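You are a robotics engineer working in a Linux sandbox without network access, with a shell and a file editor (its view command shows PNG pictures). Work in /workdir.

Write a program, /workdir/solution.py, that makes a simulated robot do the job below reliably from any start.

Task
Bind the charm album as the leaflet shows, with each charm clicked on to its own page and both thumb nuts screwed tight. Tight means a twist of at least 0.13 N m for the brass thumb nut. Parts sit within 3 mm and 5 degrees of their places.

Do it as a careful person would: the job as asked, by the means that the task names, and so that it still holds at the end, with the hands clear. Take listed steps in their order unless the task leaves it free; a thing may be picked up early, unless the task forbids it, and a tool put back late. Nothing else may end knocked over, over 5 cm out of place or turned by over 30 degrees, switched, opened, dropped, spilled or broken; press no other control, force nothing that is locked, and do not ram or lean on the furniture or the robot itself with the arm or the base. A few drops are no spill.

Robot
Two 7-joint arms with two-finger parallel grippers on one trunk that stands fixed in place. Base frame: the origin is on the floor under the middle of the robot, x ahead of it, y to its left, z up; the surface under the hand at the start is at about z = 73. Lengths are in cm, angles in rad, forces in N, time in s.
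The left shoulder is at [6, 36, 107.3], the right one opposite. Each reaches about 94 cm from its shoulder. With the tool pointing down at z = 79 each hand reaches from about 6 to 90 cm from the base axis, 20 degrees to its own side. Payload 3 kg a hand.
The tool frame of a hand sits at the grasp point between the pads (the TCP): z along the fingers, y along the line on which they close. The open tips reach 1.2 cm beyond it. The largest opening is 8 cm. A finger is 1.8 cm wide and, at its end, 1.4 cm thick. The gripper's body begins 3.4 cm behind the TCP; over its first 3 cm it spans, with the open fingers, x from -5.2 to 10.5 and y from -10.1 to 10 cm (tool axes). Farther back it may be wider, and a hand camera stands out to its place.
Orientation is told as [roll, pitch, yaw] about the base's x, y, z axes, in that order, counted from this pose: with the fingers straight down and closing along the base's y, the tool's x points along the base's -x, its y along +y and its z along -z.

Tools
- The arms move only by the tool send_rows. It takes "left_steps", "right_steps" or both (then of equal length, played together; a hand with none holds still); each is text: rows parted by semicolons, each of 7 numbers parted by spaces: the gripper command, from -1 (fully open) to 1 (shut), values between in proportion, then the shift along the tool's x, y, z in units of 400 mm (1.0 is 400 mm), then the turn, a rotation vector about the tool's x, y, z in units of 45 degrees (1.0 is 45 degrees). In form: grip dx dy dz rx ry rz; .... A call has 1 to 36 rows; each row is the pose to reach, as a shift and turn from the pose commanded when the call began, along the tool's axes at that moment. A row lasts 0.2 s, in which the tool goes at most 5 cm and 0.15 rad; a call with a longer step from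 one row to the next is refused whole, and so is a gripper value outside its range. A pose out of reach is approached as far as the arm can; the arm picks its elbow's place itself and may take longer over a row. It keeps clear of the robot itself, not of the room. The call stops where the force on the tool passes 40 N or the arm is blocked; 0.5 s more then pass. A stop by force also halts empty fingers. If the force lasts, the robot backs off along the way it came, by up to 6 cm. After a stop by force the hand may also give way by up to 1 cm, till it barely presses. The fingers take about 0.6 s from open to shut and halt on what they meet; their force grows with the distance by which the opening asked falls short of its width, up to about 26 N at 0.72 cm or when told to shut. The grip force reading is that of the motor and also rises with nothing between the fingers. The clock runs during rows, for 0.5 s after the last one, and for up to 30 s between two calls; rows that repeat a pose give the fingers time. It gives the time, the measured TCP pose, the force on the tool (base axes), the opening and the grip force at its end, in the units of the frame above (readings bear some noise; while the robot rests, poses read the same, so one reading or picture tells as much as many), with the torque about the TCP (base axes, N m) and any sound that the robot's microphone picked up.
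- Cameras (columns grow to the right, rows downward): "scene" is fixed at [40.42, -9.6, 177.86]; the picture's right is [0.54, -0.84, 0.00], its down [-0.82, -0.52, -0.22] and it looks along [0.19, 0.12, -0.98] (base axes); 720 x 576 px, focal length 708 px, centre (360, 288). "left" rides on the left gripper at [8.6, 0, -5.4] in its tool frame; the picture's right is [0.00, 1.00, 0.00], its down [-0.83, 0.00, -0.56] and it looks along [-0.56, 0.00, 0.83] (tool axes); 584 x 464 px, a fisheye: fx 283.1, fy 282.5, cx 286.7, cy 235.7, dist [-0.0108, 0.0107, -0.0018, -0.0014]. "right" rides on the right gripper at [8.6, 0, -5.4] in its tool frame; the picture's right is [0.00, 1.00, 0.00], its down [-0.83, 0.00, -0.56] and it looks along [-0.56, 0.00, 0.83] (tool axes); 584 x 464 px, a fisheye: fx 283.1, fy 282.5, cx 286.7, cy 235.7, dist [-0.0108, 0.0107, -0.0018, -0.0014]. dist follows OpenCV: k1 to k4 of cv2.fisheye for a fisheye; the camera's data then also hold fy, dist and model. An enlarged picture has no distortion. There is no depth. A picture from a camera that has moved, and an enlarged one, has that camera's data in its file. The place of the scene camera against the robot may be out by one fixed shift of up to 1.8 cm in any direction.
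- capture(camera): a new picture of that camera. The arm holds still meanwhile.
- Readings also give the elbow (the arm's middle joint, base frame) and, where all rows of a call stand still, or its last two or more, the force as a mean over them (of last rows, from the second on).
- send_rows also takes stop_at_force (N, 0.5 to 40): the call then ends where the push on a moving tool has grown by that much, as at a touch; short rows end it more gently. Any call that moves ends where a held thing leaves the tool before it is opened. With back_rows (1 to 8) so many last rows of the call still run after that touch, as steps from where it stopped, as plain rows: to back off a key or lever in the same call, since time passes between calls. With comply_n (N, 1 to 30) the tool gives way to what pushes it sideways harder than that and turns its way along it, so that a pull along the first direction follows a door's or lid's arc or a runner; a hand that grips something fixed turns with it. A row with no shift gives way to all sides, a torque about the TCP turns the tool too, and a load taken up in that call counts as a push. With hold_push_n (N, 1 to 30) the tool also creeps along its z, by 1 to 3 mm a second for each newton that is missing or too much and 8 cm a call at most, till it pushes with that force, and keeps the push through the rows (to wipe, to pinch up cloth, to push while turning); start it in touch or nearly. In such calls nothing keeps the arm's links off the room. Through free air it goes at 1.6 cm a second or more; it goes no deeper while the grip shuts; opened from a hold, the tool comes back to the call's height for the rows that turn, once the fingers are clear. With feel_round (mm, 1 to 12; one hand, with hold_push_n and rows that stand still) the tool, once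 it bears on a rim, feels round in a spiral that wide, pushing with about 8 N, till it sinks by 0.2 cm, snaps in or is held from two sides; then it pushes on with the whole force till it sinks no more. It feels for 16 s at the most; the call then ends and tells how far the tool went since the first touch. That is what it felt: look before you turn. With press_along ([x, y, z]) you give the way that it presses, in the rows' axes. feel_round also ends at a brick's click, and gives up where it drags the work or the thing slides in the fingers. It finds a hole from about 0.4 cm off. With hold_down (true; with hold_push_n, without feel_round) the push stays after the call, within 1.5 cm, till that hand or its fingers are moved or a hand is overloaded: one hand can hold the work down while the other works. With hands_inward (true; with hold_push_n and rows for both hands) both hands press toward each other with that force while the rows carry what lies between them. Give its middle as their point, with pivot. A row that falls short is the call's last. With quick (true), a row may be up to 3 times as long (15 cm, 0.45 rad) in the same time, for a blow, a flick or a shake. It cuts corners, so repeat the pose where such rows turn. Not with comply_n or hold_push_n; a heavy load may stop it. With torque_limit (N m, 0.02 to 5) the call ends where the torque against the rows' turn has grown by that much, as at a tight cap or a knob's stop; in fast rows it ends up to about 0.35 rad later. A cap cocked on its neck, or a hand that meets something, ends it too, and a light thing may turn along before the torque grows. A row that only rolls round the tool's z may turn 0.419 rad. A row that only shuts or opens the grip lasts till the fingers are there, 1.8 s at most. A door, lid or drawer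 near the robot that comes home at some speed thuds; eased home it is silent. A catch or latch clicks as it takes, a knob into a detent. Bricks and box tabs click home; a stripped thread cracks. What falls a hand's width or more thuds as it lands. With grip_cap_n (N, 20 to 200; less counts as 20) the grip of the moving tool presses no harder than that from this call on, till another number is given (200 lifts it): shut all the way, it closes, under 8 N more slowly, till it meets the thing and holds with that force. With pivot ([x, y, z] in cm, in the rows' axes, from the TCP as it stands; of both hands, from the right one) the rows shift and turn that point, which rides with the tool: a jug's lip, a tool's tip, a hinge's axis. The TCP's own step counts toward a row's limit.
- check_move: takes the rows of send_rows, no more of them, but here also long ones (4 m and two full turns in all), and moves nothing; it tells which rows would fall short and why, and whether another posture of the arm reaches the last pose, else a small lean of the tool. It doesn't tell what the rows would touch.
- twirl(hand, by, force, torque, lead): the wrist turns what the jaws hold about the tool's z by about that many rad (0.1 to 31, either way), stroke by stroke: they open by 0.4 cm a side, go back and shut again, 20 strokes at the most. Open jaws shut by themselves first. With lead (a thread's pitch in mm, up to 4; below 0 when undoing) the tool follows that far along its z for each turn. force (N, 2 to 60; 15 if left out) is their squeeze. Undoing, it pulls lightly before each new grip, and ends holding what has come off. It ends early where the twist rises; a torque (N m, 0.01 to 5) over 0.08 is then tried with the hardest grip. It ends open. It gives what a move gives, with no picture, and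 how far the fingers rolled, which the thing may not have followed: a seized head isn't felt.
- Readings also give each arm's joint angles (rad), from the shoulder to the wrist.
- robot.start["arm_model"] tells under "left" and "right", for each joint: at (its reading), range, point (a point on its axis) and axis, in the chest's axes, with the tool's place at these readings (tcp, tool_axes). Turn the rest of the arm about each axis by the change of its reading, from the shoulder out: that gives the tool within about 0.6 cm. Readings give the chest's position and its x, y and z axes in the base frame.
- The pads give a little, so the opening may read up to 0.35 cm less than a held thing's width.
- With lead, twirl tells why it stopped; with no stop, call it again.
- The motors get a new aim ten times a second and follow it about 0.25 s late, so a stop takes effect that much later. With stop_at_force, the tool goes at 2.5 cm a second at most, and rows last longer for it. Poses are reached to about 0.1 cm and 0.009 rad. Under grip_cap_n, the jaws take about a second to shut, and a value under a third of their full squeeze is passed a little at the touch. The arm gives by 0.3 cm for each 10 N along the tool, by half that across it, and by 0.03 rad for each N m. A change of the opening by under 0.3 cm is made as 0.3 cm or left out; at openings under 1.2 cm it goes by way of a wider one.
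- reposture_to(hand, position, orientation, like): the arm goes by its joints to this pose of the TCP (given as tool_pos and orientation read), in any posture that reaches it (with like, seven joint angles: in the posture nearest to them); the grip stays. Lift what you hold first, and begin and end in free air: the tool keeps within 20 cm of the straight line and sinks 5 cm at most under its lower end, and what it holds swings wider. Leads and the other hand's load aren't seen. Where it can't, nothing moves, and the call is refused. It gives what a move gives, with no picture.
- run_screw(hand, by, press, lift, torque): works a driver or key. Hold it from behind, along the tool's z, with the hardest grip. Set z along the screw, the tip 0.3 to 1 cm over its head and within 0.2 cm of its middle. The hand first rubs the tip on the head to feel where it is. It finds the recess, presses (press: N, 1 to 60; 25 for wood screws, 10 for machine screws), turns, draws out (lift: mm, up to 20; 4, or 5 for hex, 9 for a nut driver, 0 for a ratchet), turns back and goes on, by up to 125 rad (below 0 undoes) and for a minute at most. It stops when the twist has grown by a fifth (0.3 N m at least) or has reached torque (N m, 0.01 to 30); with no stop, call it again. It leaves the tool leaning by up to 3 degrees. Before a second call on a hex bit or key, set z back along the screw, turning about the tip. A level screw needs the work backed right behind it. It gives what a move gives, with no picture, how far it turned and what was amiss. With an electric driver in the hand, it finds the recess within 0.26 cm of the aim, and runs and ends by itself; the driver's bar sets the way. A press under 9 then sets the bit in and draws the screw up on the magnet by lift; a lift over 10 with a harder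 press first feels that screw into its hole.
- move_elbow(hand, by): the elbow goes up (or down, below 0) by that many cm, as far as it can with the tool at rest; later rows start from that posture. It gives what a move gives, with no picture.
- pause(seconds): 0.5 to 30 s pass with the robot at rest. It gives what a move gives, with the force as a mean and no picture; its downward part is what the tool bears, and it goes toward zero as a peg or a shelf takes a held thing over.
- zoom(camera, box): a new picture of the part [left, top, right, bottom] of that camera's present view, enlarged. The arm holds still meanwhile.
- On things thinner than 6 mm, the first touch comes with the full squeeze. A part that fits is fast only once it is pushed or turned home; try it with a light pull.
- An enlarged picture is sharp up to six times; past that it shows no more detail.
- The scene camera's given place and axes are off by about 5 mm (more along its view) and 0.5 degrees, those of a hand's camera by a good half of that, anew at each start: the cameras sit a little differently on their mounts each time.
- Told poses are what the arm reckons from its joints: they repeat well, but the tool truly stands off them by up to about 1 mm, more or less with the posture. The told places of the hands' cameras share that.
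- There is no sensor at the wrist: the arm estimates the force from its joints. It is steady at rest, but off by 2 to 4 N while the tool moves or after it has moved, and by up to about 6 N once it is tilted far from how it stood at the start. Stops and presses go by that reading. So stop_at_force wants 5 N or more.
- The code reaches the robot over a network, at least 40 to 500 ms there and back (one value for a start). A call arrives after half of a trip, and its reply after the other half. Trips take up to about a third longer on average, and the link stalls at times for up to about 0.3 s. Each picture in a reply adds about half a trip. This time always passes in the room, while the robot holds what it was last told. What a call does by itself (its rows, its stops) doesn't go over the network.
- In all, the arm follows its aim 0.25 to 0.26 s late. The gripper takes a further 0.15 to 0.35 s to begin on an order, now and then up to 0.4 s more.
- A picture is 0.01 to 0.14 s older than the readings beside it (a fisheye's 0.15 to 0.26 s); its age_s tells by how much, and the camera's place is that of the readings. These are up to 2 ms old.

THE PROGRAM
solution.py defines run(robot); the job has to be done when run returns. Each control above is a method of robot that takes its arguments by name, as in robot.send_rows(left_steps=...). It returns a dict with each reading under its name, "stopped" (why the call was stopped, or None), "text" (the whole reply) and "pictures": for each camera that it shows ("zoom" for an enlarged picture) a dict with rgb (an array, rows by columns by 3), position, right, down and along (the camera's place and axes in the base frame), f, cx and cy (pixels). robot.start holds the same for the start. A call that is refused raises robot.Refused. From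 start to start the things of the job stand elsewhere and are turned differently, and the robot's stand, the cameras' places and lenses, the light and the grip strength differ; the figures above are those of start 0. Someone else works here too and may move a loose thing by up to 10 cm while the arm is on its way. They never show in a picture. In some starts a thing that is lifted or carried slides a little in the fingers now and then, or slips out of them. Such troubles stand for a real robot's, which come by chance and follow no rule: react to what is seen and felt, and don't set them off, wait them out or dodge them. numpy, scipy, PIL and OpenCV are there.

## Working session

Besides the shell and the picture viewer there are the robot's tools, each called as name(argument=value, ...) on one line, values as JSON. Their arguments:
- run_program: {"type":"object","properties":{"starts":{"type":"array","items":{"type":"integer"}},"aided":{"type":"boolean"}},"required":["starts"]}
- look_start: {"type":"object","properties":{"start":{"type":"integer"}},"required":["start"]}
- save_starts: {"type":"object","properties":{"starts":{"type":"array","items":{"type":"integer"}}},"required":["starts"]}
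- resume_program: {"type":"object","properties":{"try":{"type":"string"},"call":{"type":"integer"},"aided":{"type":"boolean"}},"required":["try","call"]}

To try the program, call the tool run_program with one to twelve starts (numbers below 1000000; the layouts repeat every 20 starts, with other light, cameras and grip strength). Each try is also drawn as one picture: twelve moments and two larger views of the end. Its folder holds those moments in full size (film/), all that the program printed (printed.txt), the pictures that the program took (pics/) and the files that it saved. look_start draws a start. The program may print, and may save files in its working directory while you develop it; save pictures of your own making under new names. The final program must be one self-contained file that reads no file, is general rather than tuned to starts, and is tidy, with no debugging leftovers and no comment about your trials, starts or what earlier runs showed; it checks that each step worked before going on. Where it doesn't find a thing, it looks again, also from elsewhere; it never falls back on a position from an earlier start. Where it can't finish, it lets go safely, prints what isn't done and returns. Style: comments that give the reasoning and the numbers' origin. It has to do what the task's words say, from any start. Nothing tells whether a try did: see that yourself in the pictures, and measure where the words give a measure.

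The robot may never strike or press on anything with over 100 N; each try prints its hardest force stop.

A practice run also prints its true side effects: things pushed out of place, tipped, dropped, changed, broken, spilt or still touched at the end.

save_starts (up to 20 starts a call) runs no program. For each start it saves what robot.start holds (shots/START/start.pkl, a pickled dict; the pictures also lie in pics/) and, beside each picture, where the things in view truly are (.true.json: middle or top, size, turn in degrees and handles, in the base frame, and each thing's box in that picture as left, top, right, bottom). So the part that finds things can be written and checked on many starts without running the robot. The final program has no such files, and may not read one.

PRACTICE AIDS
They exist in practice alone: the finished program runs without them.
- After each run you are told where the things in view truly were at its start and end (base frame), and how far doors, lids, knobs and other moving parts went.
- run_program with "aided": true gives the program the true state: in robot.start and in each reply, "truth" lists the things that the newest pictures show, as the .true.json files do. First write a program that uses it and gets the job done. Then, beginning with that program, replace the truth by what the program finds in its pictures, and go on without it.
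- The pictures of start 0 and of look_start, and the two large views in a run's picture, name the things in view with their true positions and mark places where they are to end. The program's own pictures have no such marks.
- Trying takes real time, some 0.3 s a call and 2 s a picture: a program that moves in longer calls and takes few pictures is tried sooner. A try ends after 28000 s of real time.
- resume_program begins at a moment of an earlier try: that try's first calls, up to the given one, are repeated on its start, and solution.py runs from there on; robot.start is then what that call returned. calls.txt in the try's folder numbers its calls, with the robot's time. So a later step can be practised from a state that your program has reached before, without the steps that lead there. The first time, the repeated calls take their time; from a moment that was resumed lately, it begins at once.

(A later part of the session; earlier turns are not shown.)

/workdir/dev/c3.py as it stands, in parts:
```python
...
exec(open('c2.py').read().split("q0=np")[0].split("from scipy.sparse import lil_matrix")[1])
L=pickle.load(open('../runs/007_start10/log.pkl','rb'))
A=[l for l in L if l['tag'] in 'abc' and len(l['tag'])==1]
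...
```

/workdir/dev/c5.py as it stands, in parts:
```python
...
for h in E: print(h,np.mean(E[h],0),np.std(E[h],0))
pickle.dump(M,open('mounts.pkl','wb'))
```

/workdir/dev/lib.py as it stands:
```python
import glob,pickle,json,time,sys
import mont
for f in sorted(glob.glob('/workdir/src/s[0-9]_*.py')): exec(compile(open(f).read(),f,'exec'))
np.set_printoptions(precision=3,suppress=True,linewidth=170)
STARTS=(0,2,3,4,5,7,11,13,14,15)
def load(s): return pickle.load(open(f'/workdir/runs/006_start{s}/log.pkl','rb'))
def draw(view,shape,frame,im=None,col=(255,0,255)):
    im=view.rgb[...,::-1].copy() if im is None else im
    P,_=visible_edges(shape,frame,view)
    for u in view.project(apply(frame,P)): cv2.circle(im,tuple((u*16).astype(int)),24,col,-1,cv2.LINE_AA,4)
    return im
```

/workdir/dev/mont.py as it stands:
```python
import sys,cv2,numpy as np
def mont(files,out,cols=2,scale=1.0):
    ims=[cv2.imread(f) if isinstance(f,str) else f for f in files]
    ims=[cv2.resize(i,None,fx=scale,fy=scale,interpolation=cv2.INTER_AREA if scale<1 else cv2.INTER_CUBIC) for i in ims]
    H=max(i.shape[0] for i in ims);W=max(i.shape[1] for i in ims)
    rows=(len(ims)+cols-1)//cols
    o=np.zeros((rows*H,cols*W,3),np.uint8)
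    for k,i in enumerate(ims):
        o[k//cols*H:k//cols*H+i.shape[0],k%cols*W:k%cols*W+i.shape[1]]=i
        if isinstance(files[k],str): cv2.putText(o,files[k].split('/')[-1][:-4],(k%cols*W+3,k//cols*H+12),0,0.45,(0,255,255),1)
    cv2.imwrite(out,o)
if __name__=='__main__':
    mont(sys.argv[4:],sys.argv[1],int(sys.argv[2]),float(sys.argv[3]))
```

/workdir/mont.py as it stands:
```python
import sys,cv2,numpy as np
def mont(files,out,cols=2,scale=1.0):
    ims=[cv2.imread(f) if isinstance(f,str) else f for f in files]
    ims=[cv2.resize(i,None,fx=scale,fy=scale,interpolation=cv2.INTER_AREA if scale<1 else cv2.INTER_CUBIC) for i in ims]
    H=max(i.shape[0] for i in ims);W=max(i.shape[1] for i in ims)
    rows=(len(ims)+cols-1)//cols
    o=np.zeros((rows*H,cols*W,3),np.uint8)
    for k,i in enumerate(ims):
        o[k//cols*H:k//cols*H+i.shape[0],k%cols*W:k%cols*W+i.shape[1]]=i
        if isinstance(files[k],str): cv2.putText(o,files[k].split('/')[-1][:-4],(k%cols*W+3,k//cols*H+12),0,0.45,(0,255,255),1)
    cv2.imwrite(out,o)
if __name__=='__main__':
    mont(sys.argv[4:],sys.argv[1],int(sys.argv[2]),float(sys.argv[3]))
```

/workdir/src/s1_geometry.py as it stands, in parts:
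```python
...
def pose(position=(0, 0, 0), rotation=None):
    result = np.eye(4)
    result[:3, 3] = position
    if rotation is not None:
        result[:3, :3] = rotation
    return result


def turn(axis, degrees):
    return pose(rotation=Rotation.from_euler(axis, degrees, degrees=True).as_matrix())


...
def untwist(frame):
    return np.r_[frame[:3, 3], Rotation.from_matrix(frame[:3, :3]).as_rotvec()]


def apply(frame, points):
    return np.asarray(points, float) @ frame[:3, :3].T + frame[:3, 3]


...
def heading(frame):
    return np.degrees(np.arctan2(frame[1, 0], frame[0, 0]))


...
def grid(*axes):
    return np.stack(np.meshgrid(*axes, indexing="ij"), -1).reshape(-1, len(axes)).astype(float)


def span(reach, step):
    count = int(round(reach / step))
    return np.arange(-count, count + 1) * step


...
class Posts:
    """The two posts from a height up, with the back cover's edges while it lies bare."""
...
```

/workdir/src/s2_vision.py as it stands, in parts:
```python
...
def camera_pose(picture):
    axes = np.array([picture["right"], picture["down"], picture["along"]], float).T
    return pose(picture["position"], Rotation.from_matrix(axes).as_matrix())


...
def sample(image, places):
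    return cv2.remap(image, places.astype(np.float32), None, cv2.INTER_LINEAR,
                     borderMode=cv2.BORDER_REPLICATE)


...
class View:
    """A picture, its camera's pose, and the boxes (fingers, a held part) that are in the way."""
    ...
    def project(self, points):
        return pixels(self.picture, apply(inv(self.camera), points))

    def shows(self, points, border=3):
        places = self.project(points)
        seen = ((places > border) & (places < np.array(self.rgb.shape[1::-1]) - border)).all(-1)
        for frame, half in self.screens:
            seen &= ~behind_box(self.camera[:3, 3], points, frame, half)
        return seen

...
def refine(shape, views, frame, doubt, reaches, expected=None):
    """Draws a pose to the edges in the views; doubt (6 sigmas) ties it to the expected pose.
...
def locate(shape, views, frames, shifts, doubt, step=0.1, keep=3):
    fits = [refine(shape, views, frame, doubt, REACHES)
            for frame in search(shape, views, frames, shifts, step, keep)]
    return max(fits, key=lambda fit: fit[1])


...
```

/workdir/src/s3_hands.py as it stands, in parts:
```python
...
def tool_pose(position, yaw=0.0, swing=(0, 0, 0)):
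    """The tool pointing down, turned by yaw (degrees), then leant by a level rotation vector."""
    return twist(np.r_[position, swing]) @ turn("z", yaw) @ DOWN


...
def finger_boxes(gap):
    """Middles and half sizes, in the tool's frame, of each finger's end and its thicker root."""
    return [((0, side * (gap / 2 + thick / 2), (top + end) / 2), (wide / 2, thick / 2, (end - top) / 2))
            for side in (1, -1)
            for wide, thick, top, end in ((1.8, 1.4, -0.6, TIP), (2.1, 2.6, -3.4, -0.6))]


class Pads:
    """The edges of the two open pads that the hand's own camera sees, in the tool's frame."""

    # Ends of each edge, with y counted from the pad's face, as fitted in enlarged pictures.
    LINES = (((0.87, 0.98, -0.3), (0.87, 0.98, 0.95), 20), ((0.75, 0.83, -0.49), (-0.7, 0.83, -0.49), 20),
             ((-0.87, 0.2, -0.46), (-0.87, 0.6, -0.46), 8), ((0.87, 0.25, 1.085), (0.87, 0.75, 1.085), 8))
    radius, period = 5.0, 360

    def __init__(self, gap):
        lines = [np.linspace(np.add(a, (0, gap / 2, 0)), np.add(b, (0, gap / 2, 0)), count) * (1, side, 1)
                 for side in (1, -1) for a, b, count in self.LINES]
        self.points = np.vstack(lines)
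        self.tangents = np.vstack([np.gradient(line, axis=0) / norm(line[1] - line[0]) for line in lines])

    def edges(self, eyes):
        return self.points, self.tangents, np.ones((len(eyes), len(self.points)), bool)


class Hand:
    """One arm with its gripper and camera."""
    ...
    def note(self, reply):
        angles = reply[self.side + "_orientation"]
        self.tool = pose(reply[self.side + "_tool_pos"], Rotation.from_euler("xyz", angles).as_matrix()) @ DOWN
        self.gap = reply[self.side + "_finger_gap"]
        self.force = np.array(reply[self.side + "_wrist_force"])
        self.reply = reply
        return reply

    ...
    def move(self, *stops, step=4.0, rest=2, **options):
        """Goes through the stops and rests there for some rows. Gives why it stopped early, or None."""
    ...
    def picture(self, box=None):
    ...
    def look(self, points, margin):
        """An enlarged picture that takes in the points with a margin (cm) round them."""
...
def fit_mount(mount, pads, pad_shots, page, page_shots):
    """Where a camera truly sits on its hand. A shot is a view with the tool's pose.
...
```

```bash
cd /workdir/dev && cat > c6.py <<'EOF'
from lib import *
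L=pickle.load(open('../runs/007_start10/log.pkl','rb'))
h='right'; st=L[0]['start']
told=inv(pose(st[h+'_tool_pos'],Rotation.from_euler('xyz',st[h+'_orientation']).as_matrix())@DOWN)@camera_pose(st['pictures'][h])
Pd=[l for l in L if l['tag']=='pad']; C=[l for l in L if l['tag']=='b'][:3]
V=[View(l['pic'],told) for l in Pd]
pads=Pads(Pd[0]['gap'])
F,sh=locate(pads,V,[pose(p) for p in grid(*[span(1.2,.4)]*3)],grid(*[span(.25,.05)]*3),np.array([1,1,1,.01,.01,.01]),.05,4)
m=inv(F)@told
F0=pose([55,-18,75.15])@turn('z',-90)
tools=[camera_pose(l['pic'])@inv(told) for l in C]
W=[View(l['pic'],t@m) for l,t in zip(C,tools)]
P,sh2=locate(PAGE,W,[F0@turn('z',a) for a in (-1,0,1)],grid(*[span(.6,.1)]*3),LEVEL*[1,1,5,1,1,1])
P=pose(P[:3,3])@turn('z',heading(P))
m,P,sh3=fit_mount(m,pads,[(v,np.eye(4)) for v in V],P,list(zip(W,tools)))
print(sh,sh2,sh3,P[:3,3],heading(P),untwist(inv(told)@m)*[1,1,1,57.3,57.3,57.3])
for l in L:
    if l['tag'] in('a','b','c'):
        v=View(l['pic'],camera_pose(l['pic'])@inv(told)@m)
        F,sh=refine(PAGE,[v],P,LEVEL*[1,1,5,1,1,1],REACHES)
        print(l['tag'],untwist(F@inv(pose([0,0,0],F0[:3,:3])))*[1,1,1,57.3,57.3,57.3],round(sh,2))
J=[l for l in L if l['tag']=='jig']
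A0=pose([66,2,74.7])@turn('z',-90)
ims=[]
for l in J:
    v=View(l['pic'],camera_pose(l['pic'])@inv(told)@m)
    F,sh=refine(Posts(0),[v],A0,LEVEL*[1,1,5,1,1,1],REACHES)
    print('jig',untwist(F@inv(pose([0,0,0],F0[:3,:3])))*[1,1,1,57.3,57.3,57.3],round(sh,2))
    ims.append(draw(v,Posts(0),F))
mont.mont(ims,'/workdir/v/jig.png',3,0.8)
EOF
python3 c6.py
```

```text
1.0 0.7579298831385642 0.9955223880597015 [ 54.931 -17.994  75.066] -90.02599367296442 [ 0.018  0.434  0.251  0.748 -0.296  0.215]
a [ 54.939 -17.985  75.054   0.      0.008  -0.037] 0.95
b [ 54.927 -17.99   75.055  -0.      0.008  -0.034] 0.96
a [ 54.946 -17.998  75.052   0.005   0.022  -0.035] 0.87
b [ 54.947 -18.005  75.052   0.012   0.01   -0.021] 0.87
a [ 54.942 -17.979  75.05   -0.001   0.018  -0.034] 0.86
b [ 54.941 -17.988  75.056   0.011   0.012  -0.027] 0.88
a [ 54.917 -18.001  75.073  -0.      0.018  -0.017] 0.95
b [ 54.921 -18.001  75.066  -0.005   0.027  -0.006] 0.96
a [ 54.926 -17.978  75.037   0.001   0.021  -0.002] 0.98
b [ 54.935 -17.968  75.055   0.006   0.021   0.014] 0.98
a [ 54.949 -17.995  75.041   0.01    0.033  -0.045] 0.91
b [ 54.936 -18.     75.036   0.012   0.021  -0.051] 0.91
a [ 54.924 -18.002  75.069   0.006   0.003  -0.015] 0.98
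b [ 54.922 -18.004  75.073   0.001   0.008  -0.014] 0.97
c [ 54.946 -18.012  75.012  -0.069  -0.025   0.006] 0.99
c [ 54.965 -17.976  75.022   0.11   -0.01    0.008] 0.99
c [ 54.926 -17.994  75.054  -0.002  -0.014  -0.017] 0.91
jig [65.905  2.001 74.62   0.005  0.056  0.012] 0.94
jig [65.936  2.065 74.774 -0.079 -0.013  0.564] 0.45
jig [65.961  2.097 74.793  0.047  0.016 -0.146] 0.52
```

View /workdir/v/jig.png

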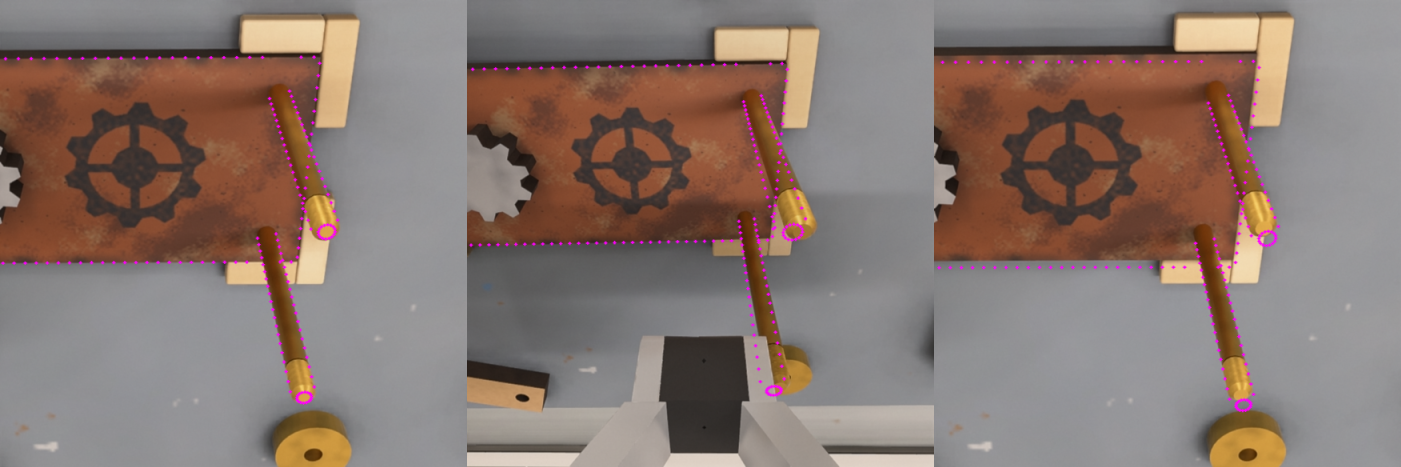

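```bash
cd /workdir && python3 - <<'EOF'
import re
p='src/s3_hands.py'; s=open(p).read()
old=s[s.index("    LINES = "):s.index("    radius, period = 5.0")]
new='''    LINES = (((0.845, 0.98, -0.4), (0.845, 0.98, 0.85), 20), ((0.75, 0.83, -0.59), (-0.7, 0.83, -0.59), 20),
             ((-0.895, 0.2, -0.56), (-0.895, 0.6, -0.56), 8), ((0.845, 0.25, 0.985), (0.845, 0.75, 0.985), 8))
'''
open(p,'w').write(s.replace(old,new))
EOF
python3 - <<'EOF'
import json,glob
T={}
for f in glob.glob('/workdir/shots/10/pics/*.true.json'):
    for t in json.load(open(f))['things']: T[(t['name'],tuple(t['centre']))]=t
for t in T.values(): print(t['name'],t['centre'],t['yaw'],t['tilt'])
EOF
```

```text
spine strip [70.5, 33.1, 74.5] -70.0 0
blue tag page [74.0, -18.0, 75.5] -90.0 0
spine strip [59.4, 8.3, 74.5] 15.0 0
yellow tag page [64.5, 22.0, 75.5] -90.0 0
spine strip [51.3, 27.3, 74.5] -91.0 0
green tag page [55.0, -18.0, 75.5] -90.0 0
spine strip [76.9, -4.0, 74.5] -16.0 0
pink tag page [74.0, 22.0, 75.5] -90.0 0
spine strip [49.9, 5.4, 74.5] 180.0 0
black album cover [64.5, -18.0, 75.5] -90.0 0
gold ring charm [76.2, 9.4, 74.5] -112.0 0
purple flower charm [70.7, -26.4, 74.5] -170.0 0
white hexagon charm [76.7, 34.5, 74.5] -60.0 0
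teal sun charm [76.9, 41.5, 74.5] -1.0 0
red cog charm [59.0, -35.4, 74.5] -97.0 0
brass thumb nut [49.4, -5.3, 74.6] -158.0 0
```

```bash
cd /workdir/dev && cat > m0.py <<'EOF'
from lib import *
M=pickle.load(open('mounts.pkl','rb'))
def views(s,tag):
    L=load(s); out=[]
    for l in L[1:]:
        if l['tag']==tag:
            told,m=M[s,l['h']]; t=camera_pose(l['pic'])@inv(told)
            boxes=finger_boxes(8)+[((0,0,-7.0),(2.6,10.3,3.6))]
            v=View(l['pic'],t@m,[(t@pose(a),np.add(b,.08)) for a,b in boxes]); v.l=l; out.append(v)
    T=L[0]['start']['truth']; b=[t for t in T if t['name'].startswith('black')][0]['centre']
    return out,pose([b[0]+1.5,b[1]+20,74.7])@turn('z',-90),T
def ortho(V,album,z,res=.1,xr=46,y0=-26,y1=30):
    xs=np.arange(xr,-xr,-res); ys=np.arange(y1,y0,-res)
    G=np.stack(np.meshgrid(-xs,ys),-1); P=apply(album,np.dstack([G,np.full(G.shape[:2],z-74.7)]))
    best=np.full(G.shape[:2],1e9); im=np.zeros(G.shape[:2]+(3,),np.uint8)
    for v in V:
        d=np.where(v.shows(P),norm(P-v.camera[:3,3],axis=2),1e9); k=d<best
        im[k]=sample(v.rgb,v.project(P))[k]; best=np.minimum(best,d)
    return im
if __name__=='__main__':
    V,A,T=views(0,'tile'); im=ortho(V,A,74.1,res=.06)[...,::-1].copy()
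    for x in range(-45,46,5):
        u=int((x+46)/.06); cv2.line(im,(u,0),(u,12),(0,0,255)); cv2.putText(im,str(x),(u-8,26),0,.45,(0,0,255))
    for y in range(-25,30,5):
        u=int((30-y)/.06); cv2.line(im,(0,u),(12,u),(0,0,255)); cv2.putText(im,str(y),(14,u+4),0,.45,(0,0,255))
    cv2.imwrite('/workdir/v/ortho.png',im)
EOF
python3 m0.py
```

```text
(no output)
```

View /workdir/v/ortho.png

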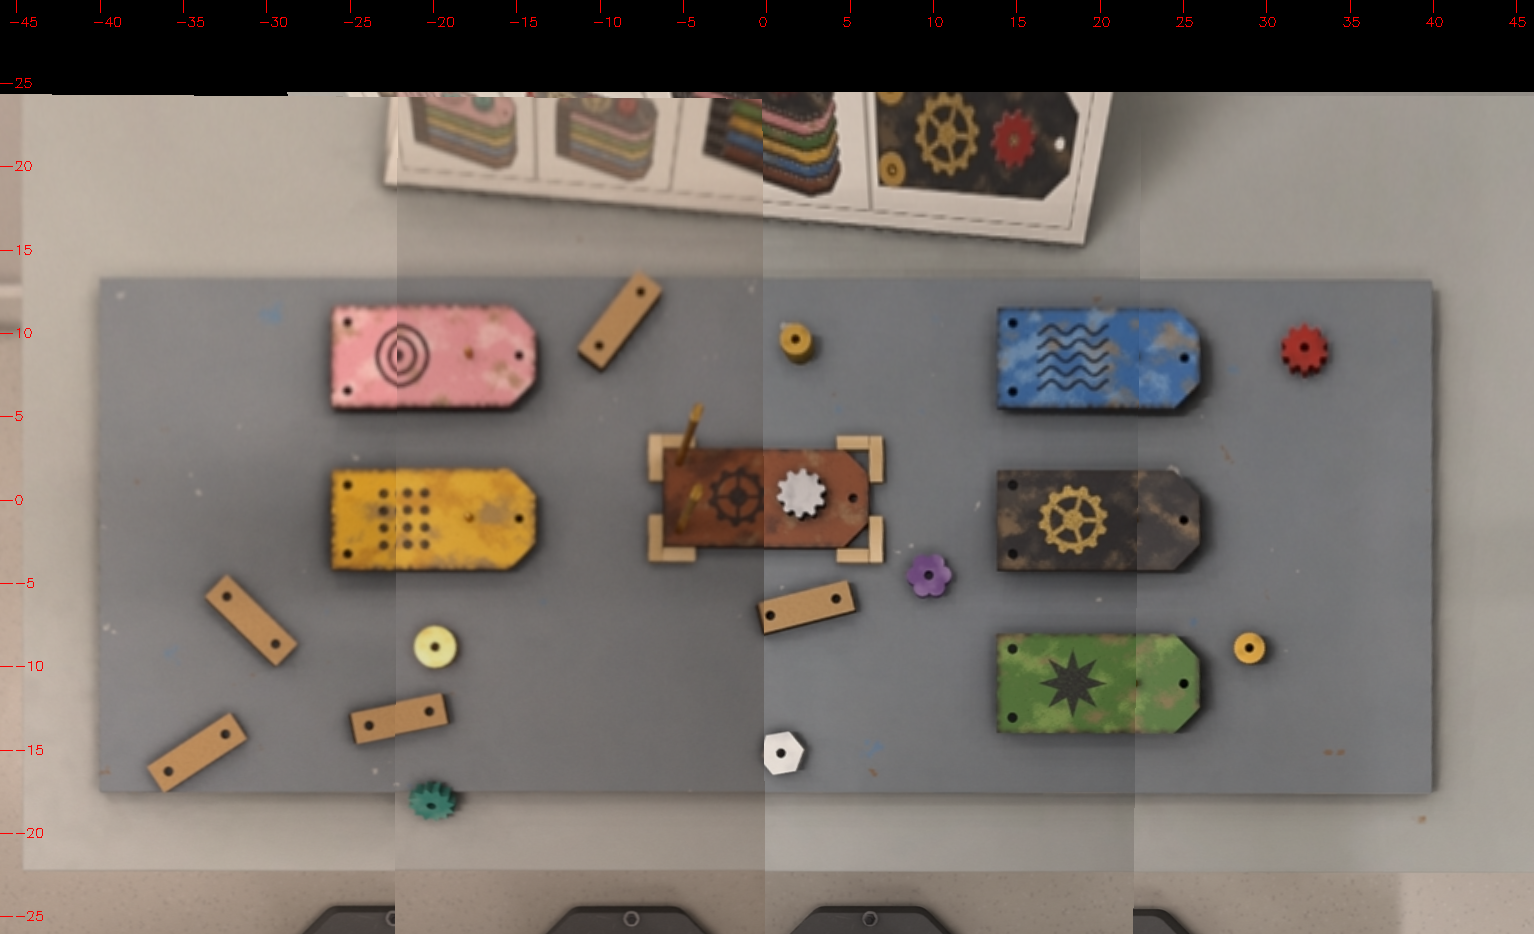

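```bash
cd /workdir/dev && cat > m1.py <<'EOF'
from m0 import *
ims=[]
for s in STARTS[1:]:
    V,A,T=views(s,'tile'); res=.17
    im=ortho(V,A,74.1,res=res,y1=25,y0=-25)[...,::-1].copy()
    cv2.rectangle(im,(int((46-40)/res),int((25-13.35)/res)),(int(86/res),int((25+17.65)/res)),(0,0,255),1)
    cv2.putText(im,str(s),(5,15),0,.6,(0,0,255),2)
    ims.append(im)
mont.mont(ims,'/workdir/v/ortho.png',3,1)
EOF
python3 m1.py
```

```text
(no output)
```

View /workdir/v/ortho.png

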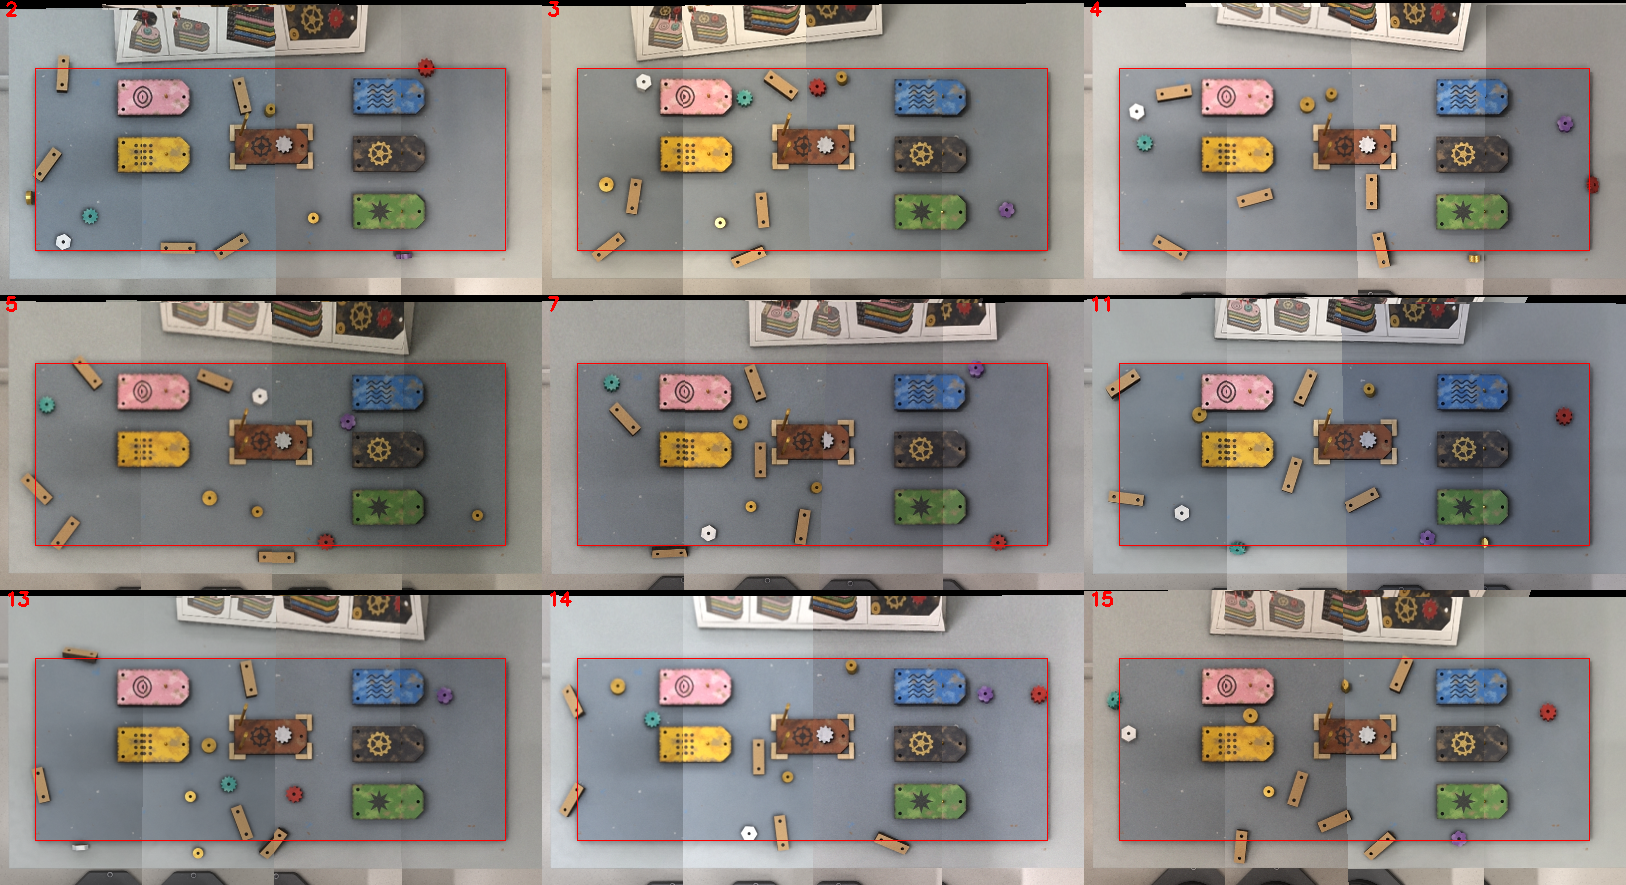

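```bash
cd /workdir && cat > mk.sh <<'EOF'
#!/bin/sh
# usage: mk.sh [experiment.py]  -> solution.py
cat src/s[0-9]_*.py $1 > solution.py && python3 -c "import ast;ast.parse(open('solution.py').read())"
EOF
chmod +x mk.sh && mkdir -p exp && cat > exp/e1.py <<'EOF'

import pickle
def run(robot):
    L,R=Hand(robot,'left'),Hand(robot,'right'); log=[]
    def keep(tag,v,**k): log.append(dict(tag=tag,pic=v.picture,cam=v.camera,L=L.tool,R=R.tool,**k))
    L.move(tool_pose((42,50,105)))
    for p in ((60,-10,112),(60,10,112),(70,-25,100)):
        R.move(tool_pose(p)); keep('leaf',R.picture())
    for p in ((55,-18,90),(64.5,-18,82)):
        R.move(tool_pose(p,60 if p[0]>60 else 0)); keep('rails',R.picture())
    R.move(tool_pose((55,-30,100)))
    R.move(tool_pose((55,-22,97),90,(np.radians(50),0,0)))
    for yaw,y in ((0,14),(-90,14),(-180,14)):
        L.move(tool_pose((55,y,97),yaw)); 
        if yaw==0: keep('full',R.picture())
        keep('hand',R.look(apply(L.tool,(2,0,-5)),12),yaw=yaw)
    pickle.dump(log,open('log.pkl','wb'))
EOF
./mk.sh exp/e1.py
```

```text
(no output)
```

run_program(starts=[10], aided=true)

```text
start 10: the program ran to its end; ended at 41 s after 20 calls; force stops 0; side effects: none; picture: runs/008_start10/film.png
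truly, at the start (base frame, cm): spine strip middle [70.5, 33.1, 74.5], turned -70.0 degrees; blue tag page middle [74.0, -18.0, 75.5], turned -90.0 degrees; spine strip middle [59.4, 8.3, 74.5], turned 15.0 degrees; yellow tag page middle [64.5, 22.0, 75.5], turned -90.0 degrees; spine strip middle [51.3, 27.3, 74.5], turned -91.0 degrees; green tag page middle [55.0, -18.0, 75.5], turned -90.0 degrees; spine strip middle [76.9, -4.0, 74.5], turned -16.0 degrees; pink tag page middle [74.0, 22.0, 75.5], turned -90.0 degrees; spine strip middle [49.9, 5.4, 74.5], turned 180.0 degrees; black album cover middle [64.5, -18.0, 75.5], turned -90.0 degrees; gold ring charm middle [76.2, 9.4, 74.5], turned -112.0 degrees; purple flower charm middle [70.7, -26.4, 74.5], turned -170.0 degrees; white hexagon charm middle [76.7, 34.5, 74.5], turned -60.0 degrees; teal sun charm middle [76.9, 41.5, 74.5], turned -1.0 degrees; red cog charm middle [59.0, -35.4, 74.5], turned -97.0 degrees; brass thumb nut middle [49.4, -5.3, 74.6], turned -158.0 degrees
truly, at the end (base frame, cm): spine strip middle [70.5, 33.1, 74.5], turned -70.0 degrees; blue tag page middle [74.0, -18.0, 75.5], turned -90.0 degrees; spine strip middle [59.4, 8.3, 74.5], turned 15.0 degrees; yellow tag page middle [64.5, 22.0, 75.5], turned -90.0 degrees; spine strip middle [51.3, 27.3, 74.5], turned -91.0 degrees; green tag page middle [55.0, -18.0, 75.5], turned -90.0 degrees; spine strip middle [76.9, -4.0, 74.5], turned -16.0 degrees; pink tag page middle [74.0, 22.0, 75.5], turned -90.0 degrees; spine strip middle [49.9, 5.4, 74.5], turned 180.0 degrees; black album cover middle [64.5, -18.0, 75.5], turned -90.0 degrees; gold ring charm middle [76.2, 9.4, 74.5], turned -112.0 degrees; purple flower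 charm middle [70.7, -26.4, 74.5], turned -170.0 degrees; white hexagon charm middle [76.7, 34.5, 74.5], turned -60.0 degrees; teal sun charm middle [76.9, 41.5, 74.5], turned -1.0 degrees; red cog charm middle [59.0, -35.4, 74.5], turned -97.0 degrees; brass thumb nut middle [49.4, -5.3, 74.6], turned -158.0 degrees
```

```bash
cd /workdir/dev && python3 - <<'EOF'
from lib import *
L=pickle.load(open('../runs/008_start10/log.pkl','rb'))
ims=[]
for l in L:
    im=l['pic']['rgb'][...,::-1].copy()
    if l['tag']=='hand':
        v=View(l['pic'],l['cam'])
        C=grid([-5.2,10.5],[-10.1,10],[-6.4,-3.4])
        for i in range(8):
            for j in range(i):
                if (C[i]!=C[j]).sum()==1:
                    a,b=v.project(apply(l['L'],C[[i,j]])).astype(int); cv2.line(im,tuple(a),tuple(b),(255,0,255),1)
    ims.append(cv2.copyMakeBorder(im,0,584-im.shape[0],0,584-im.shape[1],0))
    print(l['tag'],im.shape)
mont.mont([ims[i] for i in (0,1,4,6,7,8)],'/workdir/v/a.png',3,0.9)
EOF
```

```text
leaf (464, 584, 3)
leaf (464, 584, 3)
leaf (464, 584, 3)
rails (464, 584, 3)
rails (464, 584, 3)
full (464, 584, 3)
hand (584, 584, 3)
hand (584, 584, 3)
hand (584, 584, 3)
```

View /workdir/v/a.png

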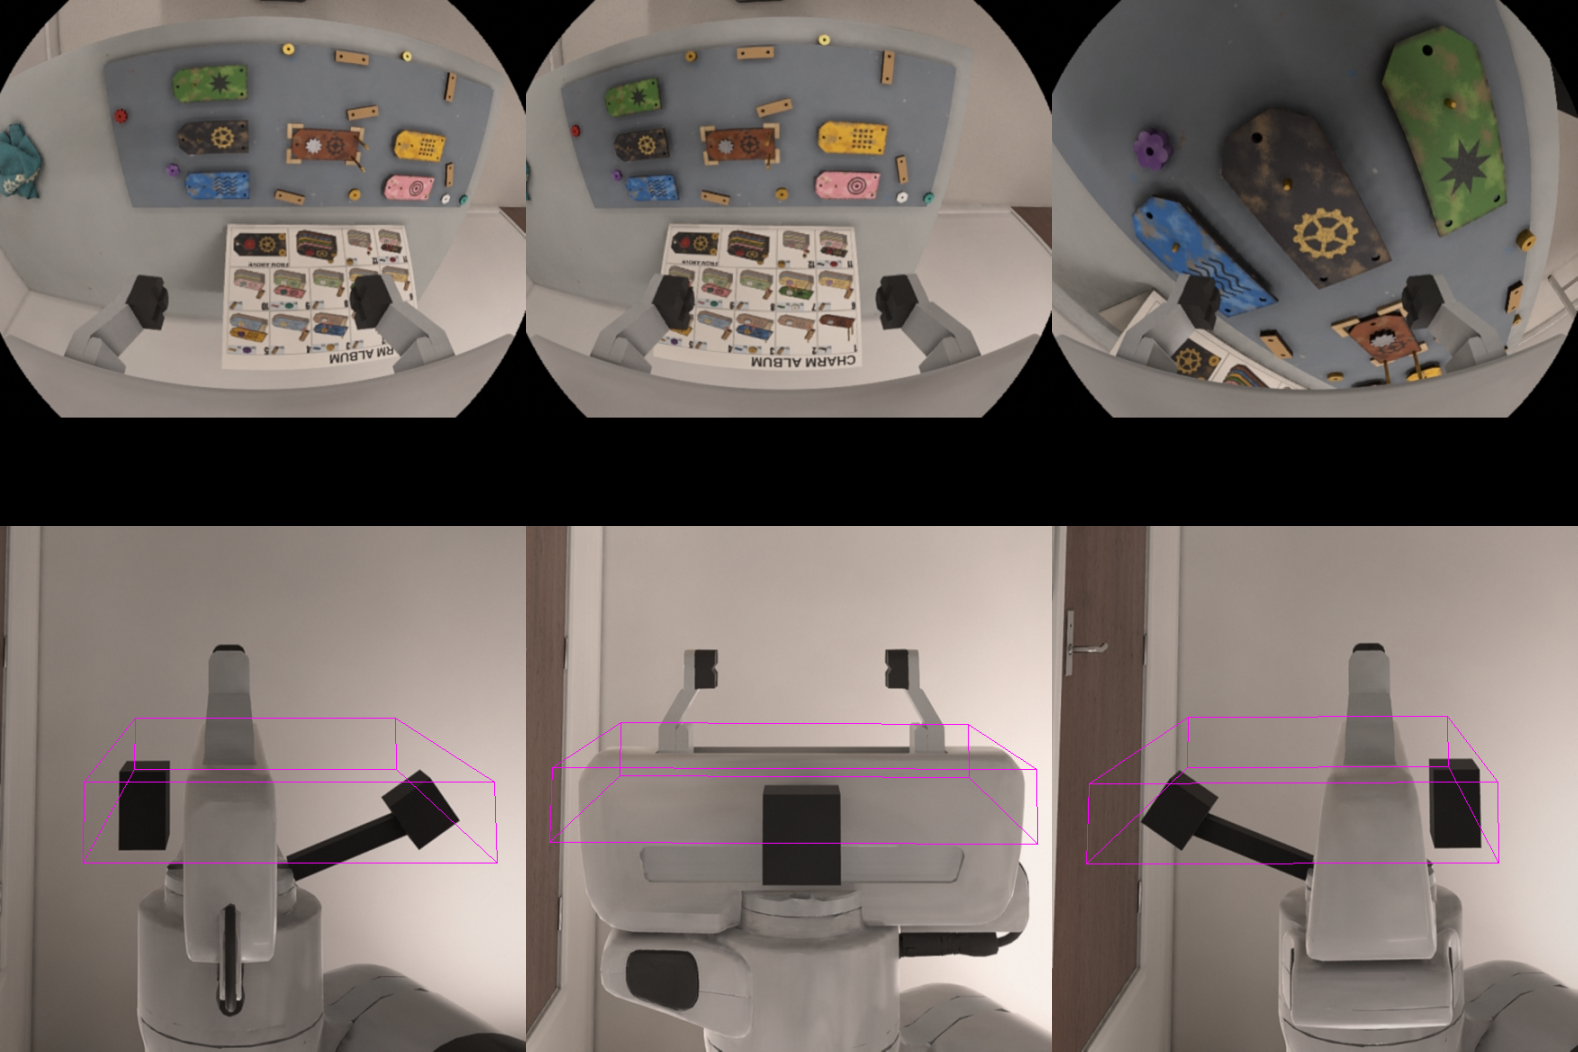

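```bash
cd /workdir/dev && python3 - <<'EOF'
from lib import *
L=pickle.load(open('../runs/008_start10/log.pkl','rb'))
H=[l for l in L if l['tag']=='hand']
ims=[]
def plane(l,f,xr,zr,res=.03):
    v=View(l['pic'],l['cam']); a=np.arange(*xr,res); b=np.arange(*zr,res)
    A,B=np.meshgrid(a,b); im=sample(v.rgb,v.project(apply(l['L'],f(A,B))))[...,::-1].copy()
    for x in range(xr[0],xr[1]):
        u=int((x-xr[0])/res); im[::3,u]=(0,0,255) if x%5==0 else (255,160,0)
        if x%2==0: cv2.putText(im,str(x),(u-6,12),0,.4,(0,0,255))
    for z in range(zr[0],zr[1]):
        u=int((z-zr[0])/res); im[u,::3]=(0,0,255) if z%5==0 else (255,160,0); cv2.putText(im,str(z),(0,u+4),0,.4,(0,0,255))
    return im
ims=[plane(H[0],lambda A,B:np.dstack([A,0*A-1.5,B]),(-12,13),(-18,3)),plane(H[1],lambda A,B:np.dstack([0*A-2,A,B]),(-13,12),(-18,3))]
print([apply(inv(l['L']),l['cam'][:3,3]) for l in H])
cv2.imwrite('/workdir/v/a.png',np.hstack(ims))
# leaflet corners by two-view triangulation
ims=[cv2.resize(l['pic']['rgb'][225:430,140:480,::-1],None,fx=2.4,fy=2.4,interpolation=cv2.INTER_CUBIC) for l in L[:2]]
cv2.imwrite('/workdir/v/b.png',np.hstack(ims))
EOF
```

```text
[array([  0.09, -45.62,   3.19]), array([-45.706,  -0.041,   3.179]), array([ 0.03 , 45.639,  3.554])]
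```

View /workdir/v/a.png

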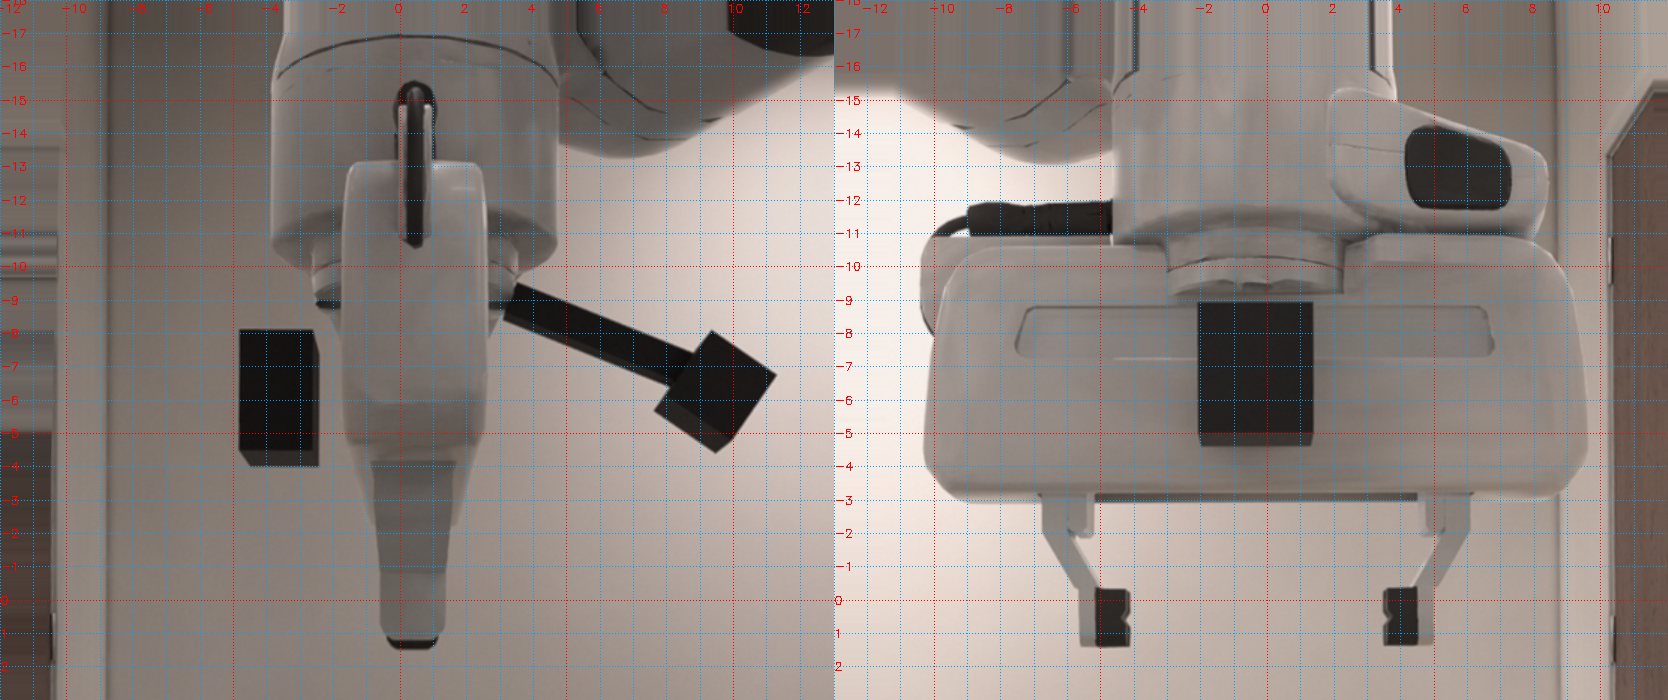

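View /workdir/v/b.png

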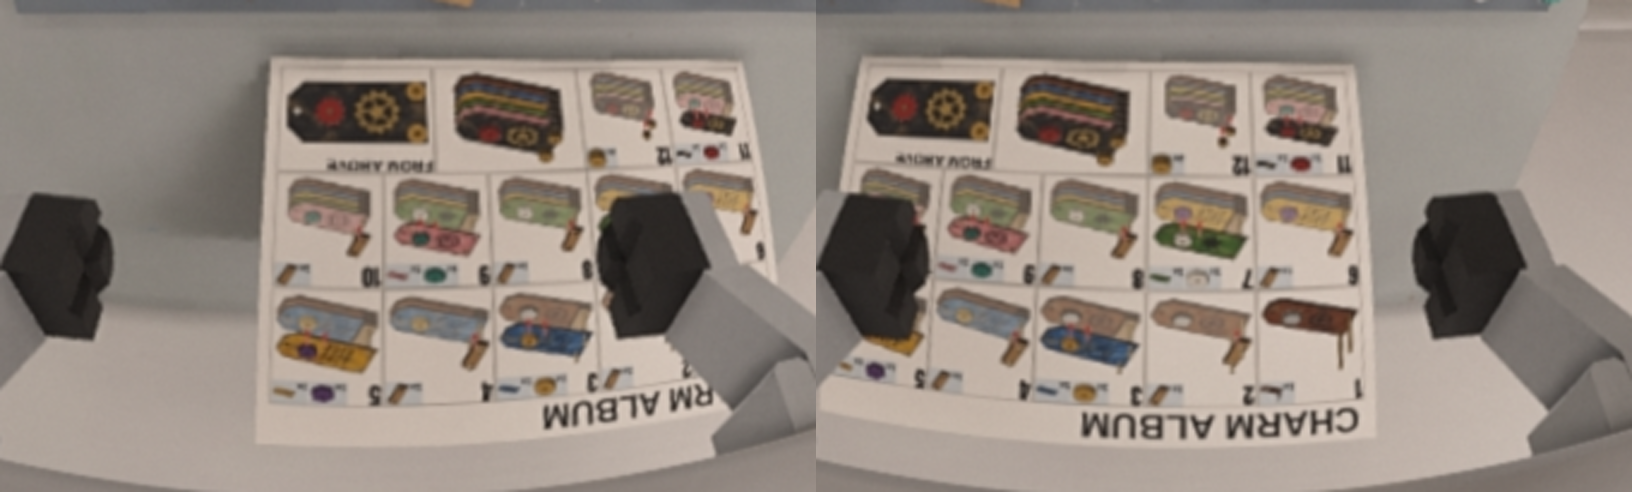

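```bash
cd /workdir/dev && python3 - <<'EOF'
from lib import *
L=pickle.load(open('../runs/008_start10/log.pkl','rb'))
V=[View(l['pic'],l['cam']) for l in L[:2]]
obs=[(0,(271,57),(1,0)),(0,(256,443),(1,1)),(0,(741,62),(-1,0)),(1,(48,57),(1,0)),(1,(539,65),(-1,0)),(1,(560,437),(-1,1))]
def fr(x): return pose(x[:3])@turn('z',x[3])@turn('x',x[4])
def res(x):
    return np.concatenate([V[i].project(apply(fr(x),(a*x[5]/2,b*x[6],0)))-((np.array(u)+.5)/2.4-.5+[140,225]) for i,u,(a,b) in obs])
f=least_squares(res,[83,0,73,-90,50,42,30]); print(f.x,f.fun)
# grid lines in leaflet coordinates
F=fr(f.x); a=np.arange(-23,23,.07); b=np.arange(36,-2,-.07); A,B=np.meshgrid(a,b)
im=sample(V[1].rgb,V[1].project(apply(F,np.dstack([A,B,0*A]))))[...,::-1].copy()
for x in range(-20,21,5): cv2.putText(im,str(x),(int((x+23)/.07),im.shape[0]-3),0,.4,(0,0,255)); im[-25:-15,int((x+23)/.07)]=(0,0,255)
for y in range(0,36,2): cv2.putText(im,str(y),(0,int((36-y)/.07)),0,.4,(0,0,255)); im[int((36-y)/.07),15:30]=(0,0,255)
cv2.imwrite('/workdir/v/a.png',im)
EOF
```

```text
[ 84.947   4.661  73.42  -91.215  60.136  42.361  30.327] [ 0.197  0.43   0.058  0.302 -0.402  0.015 -0.336 -0.59   0.27   0.108 -0.005 -0.312]
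```

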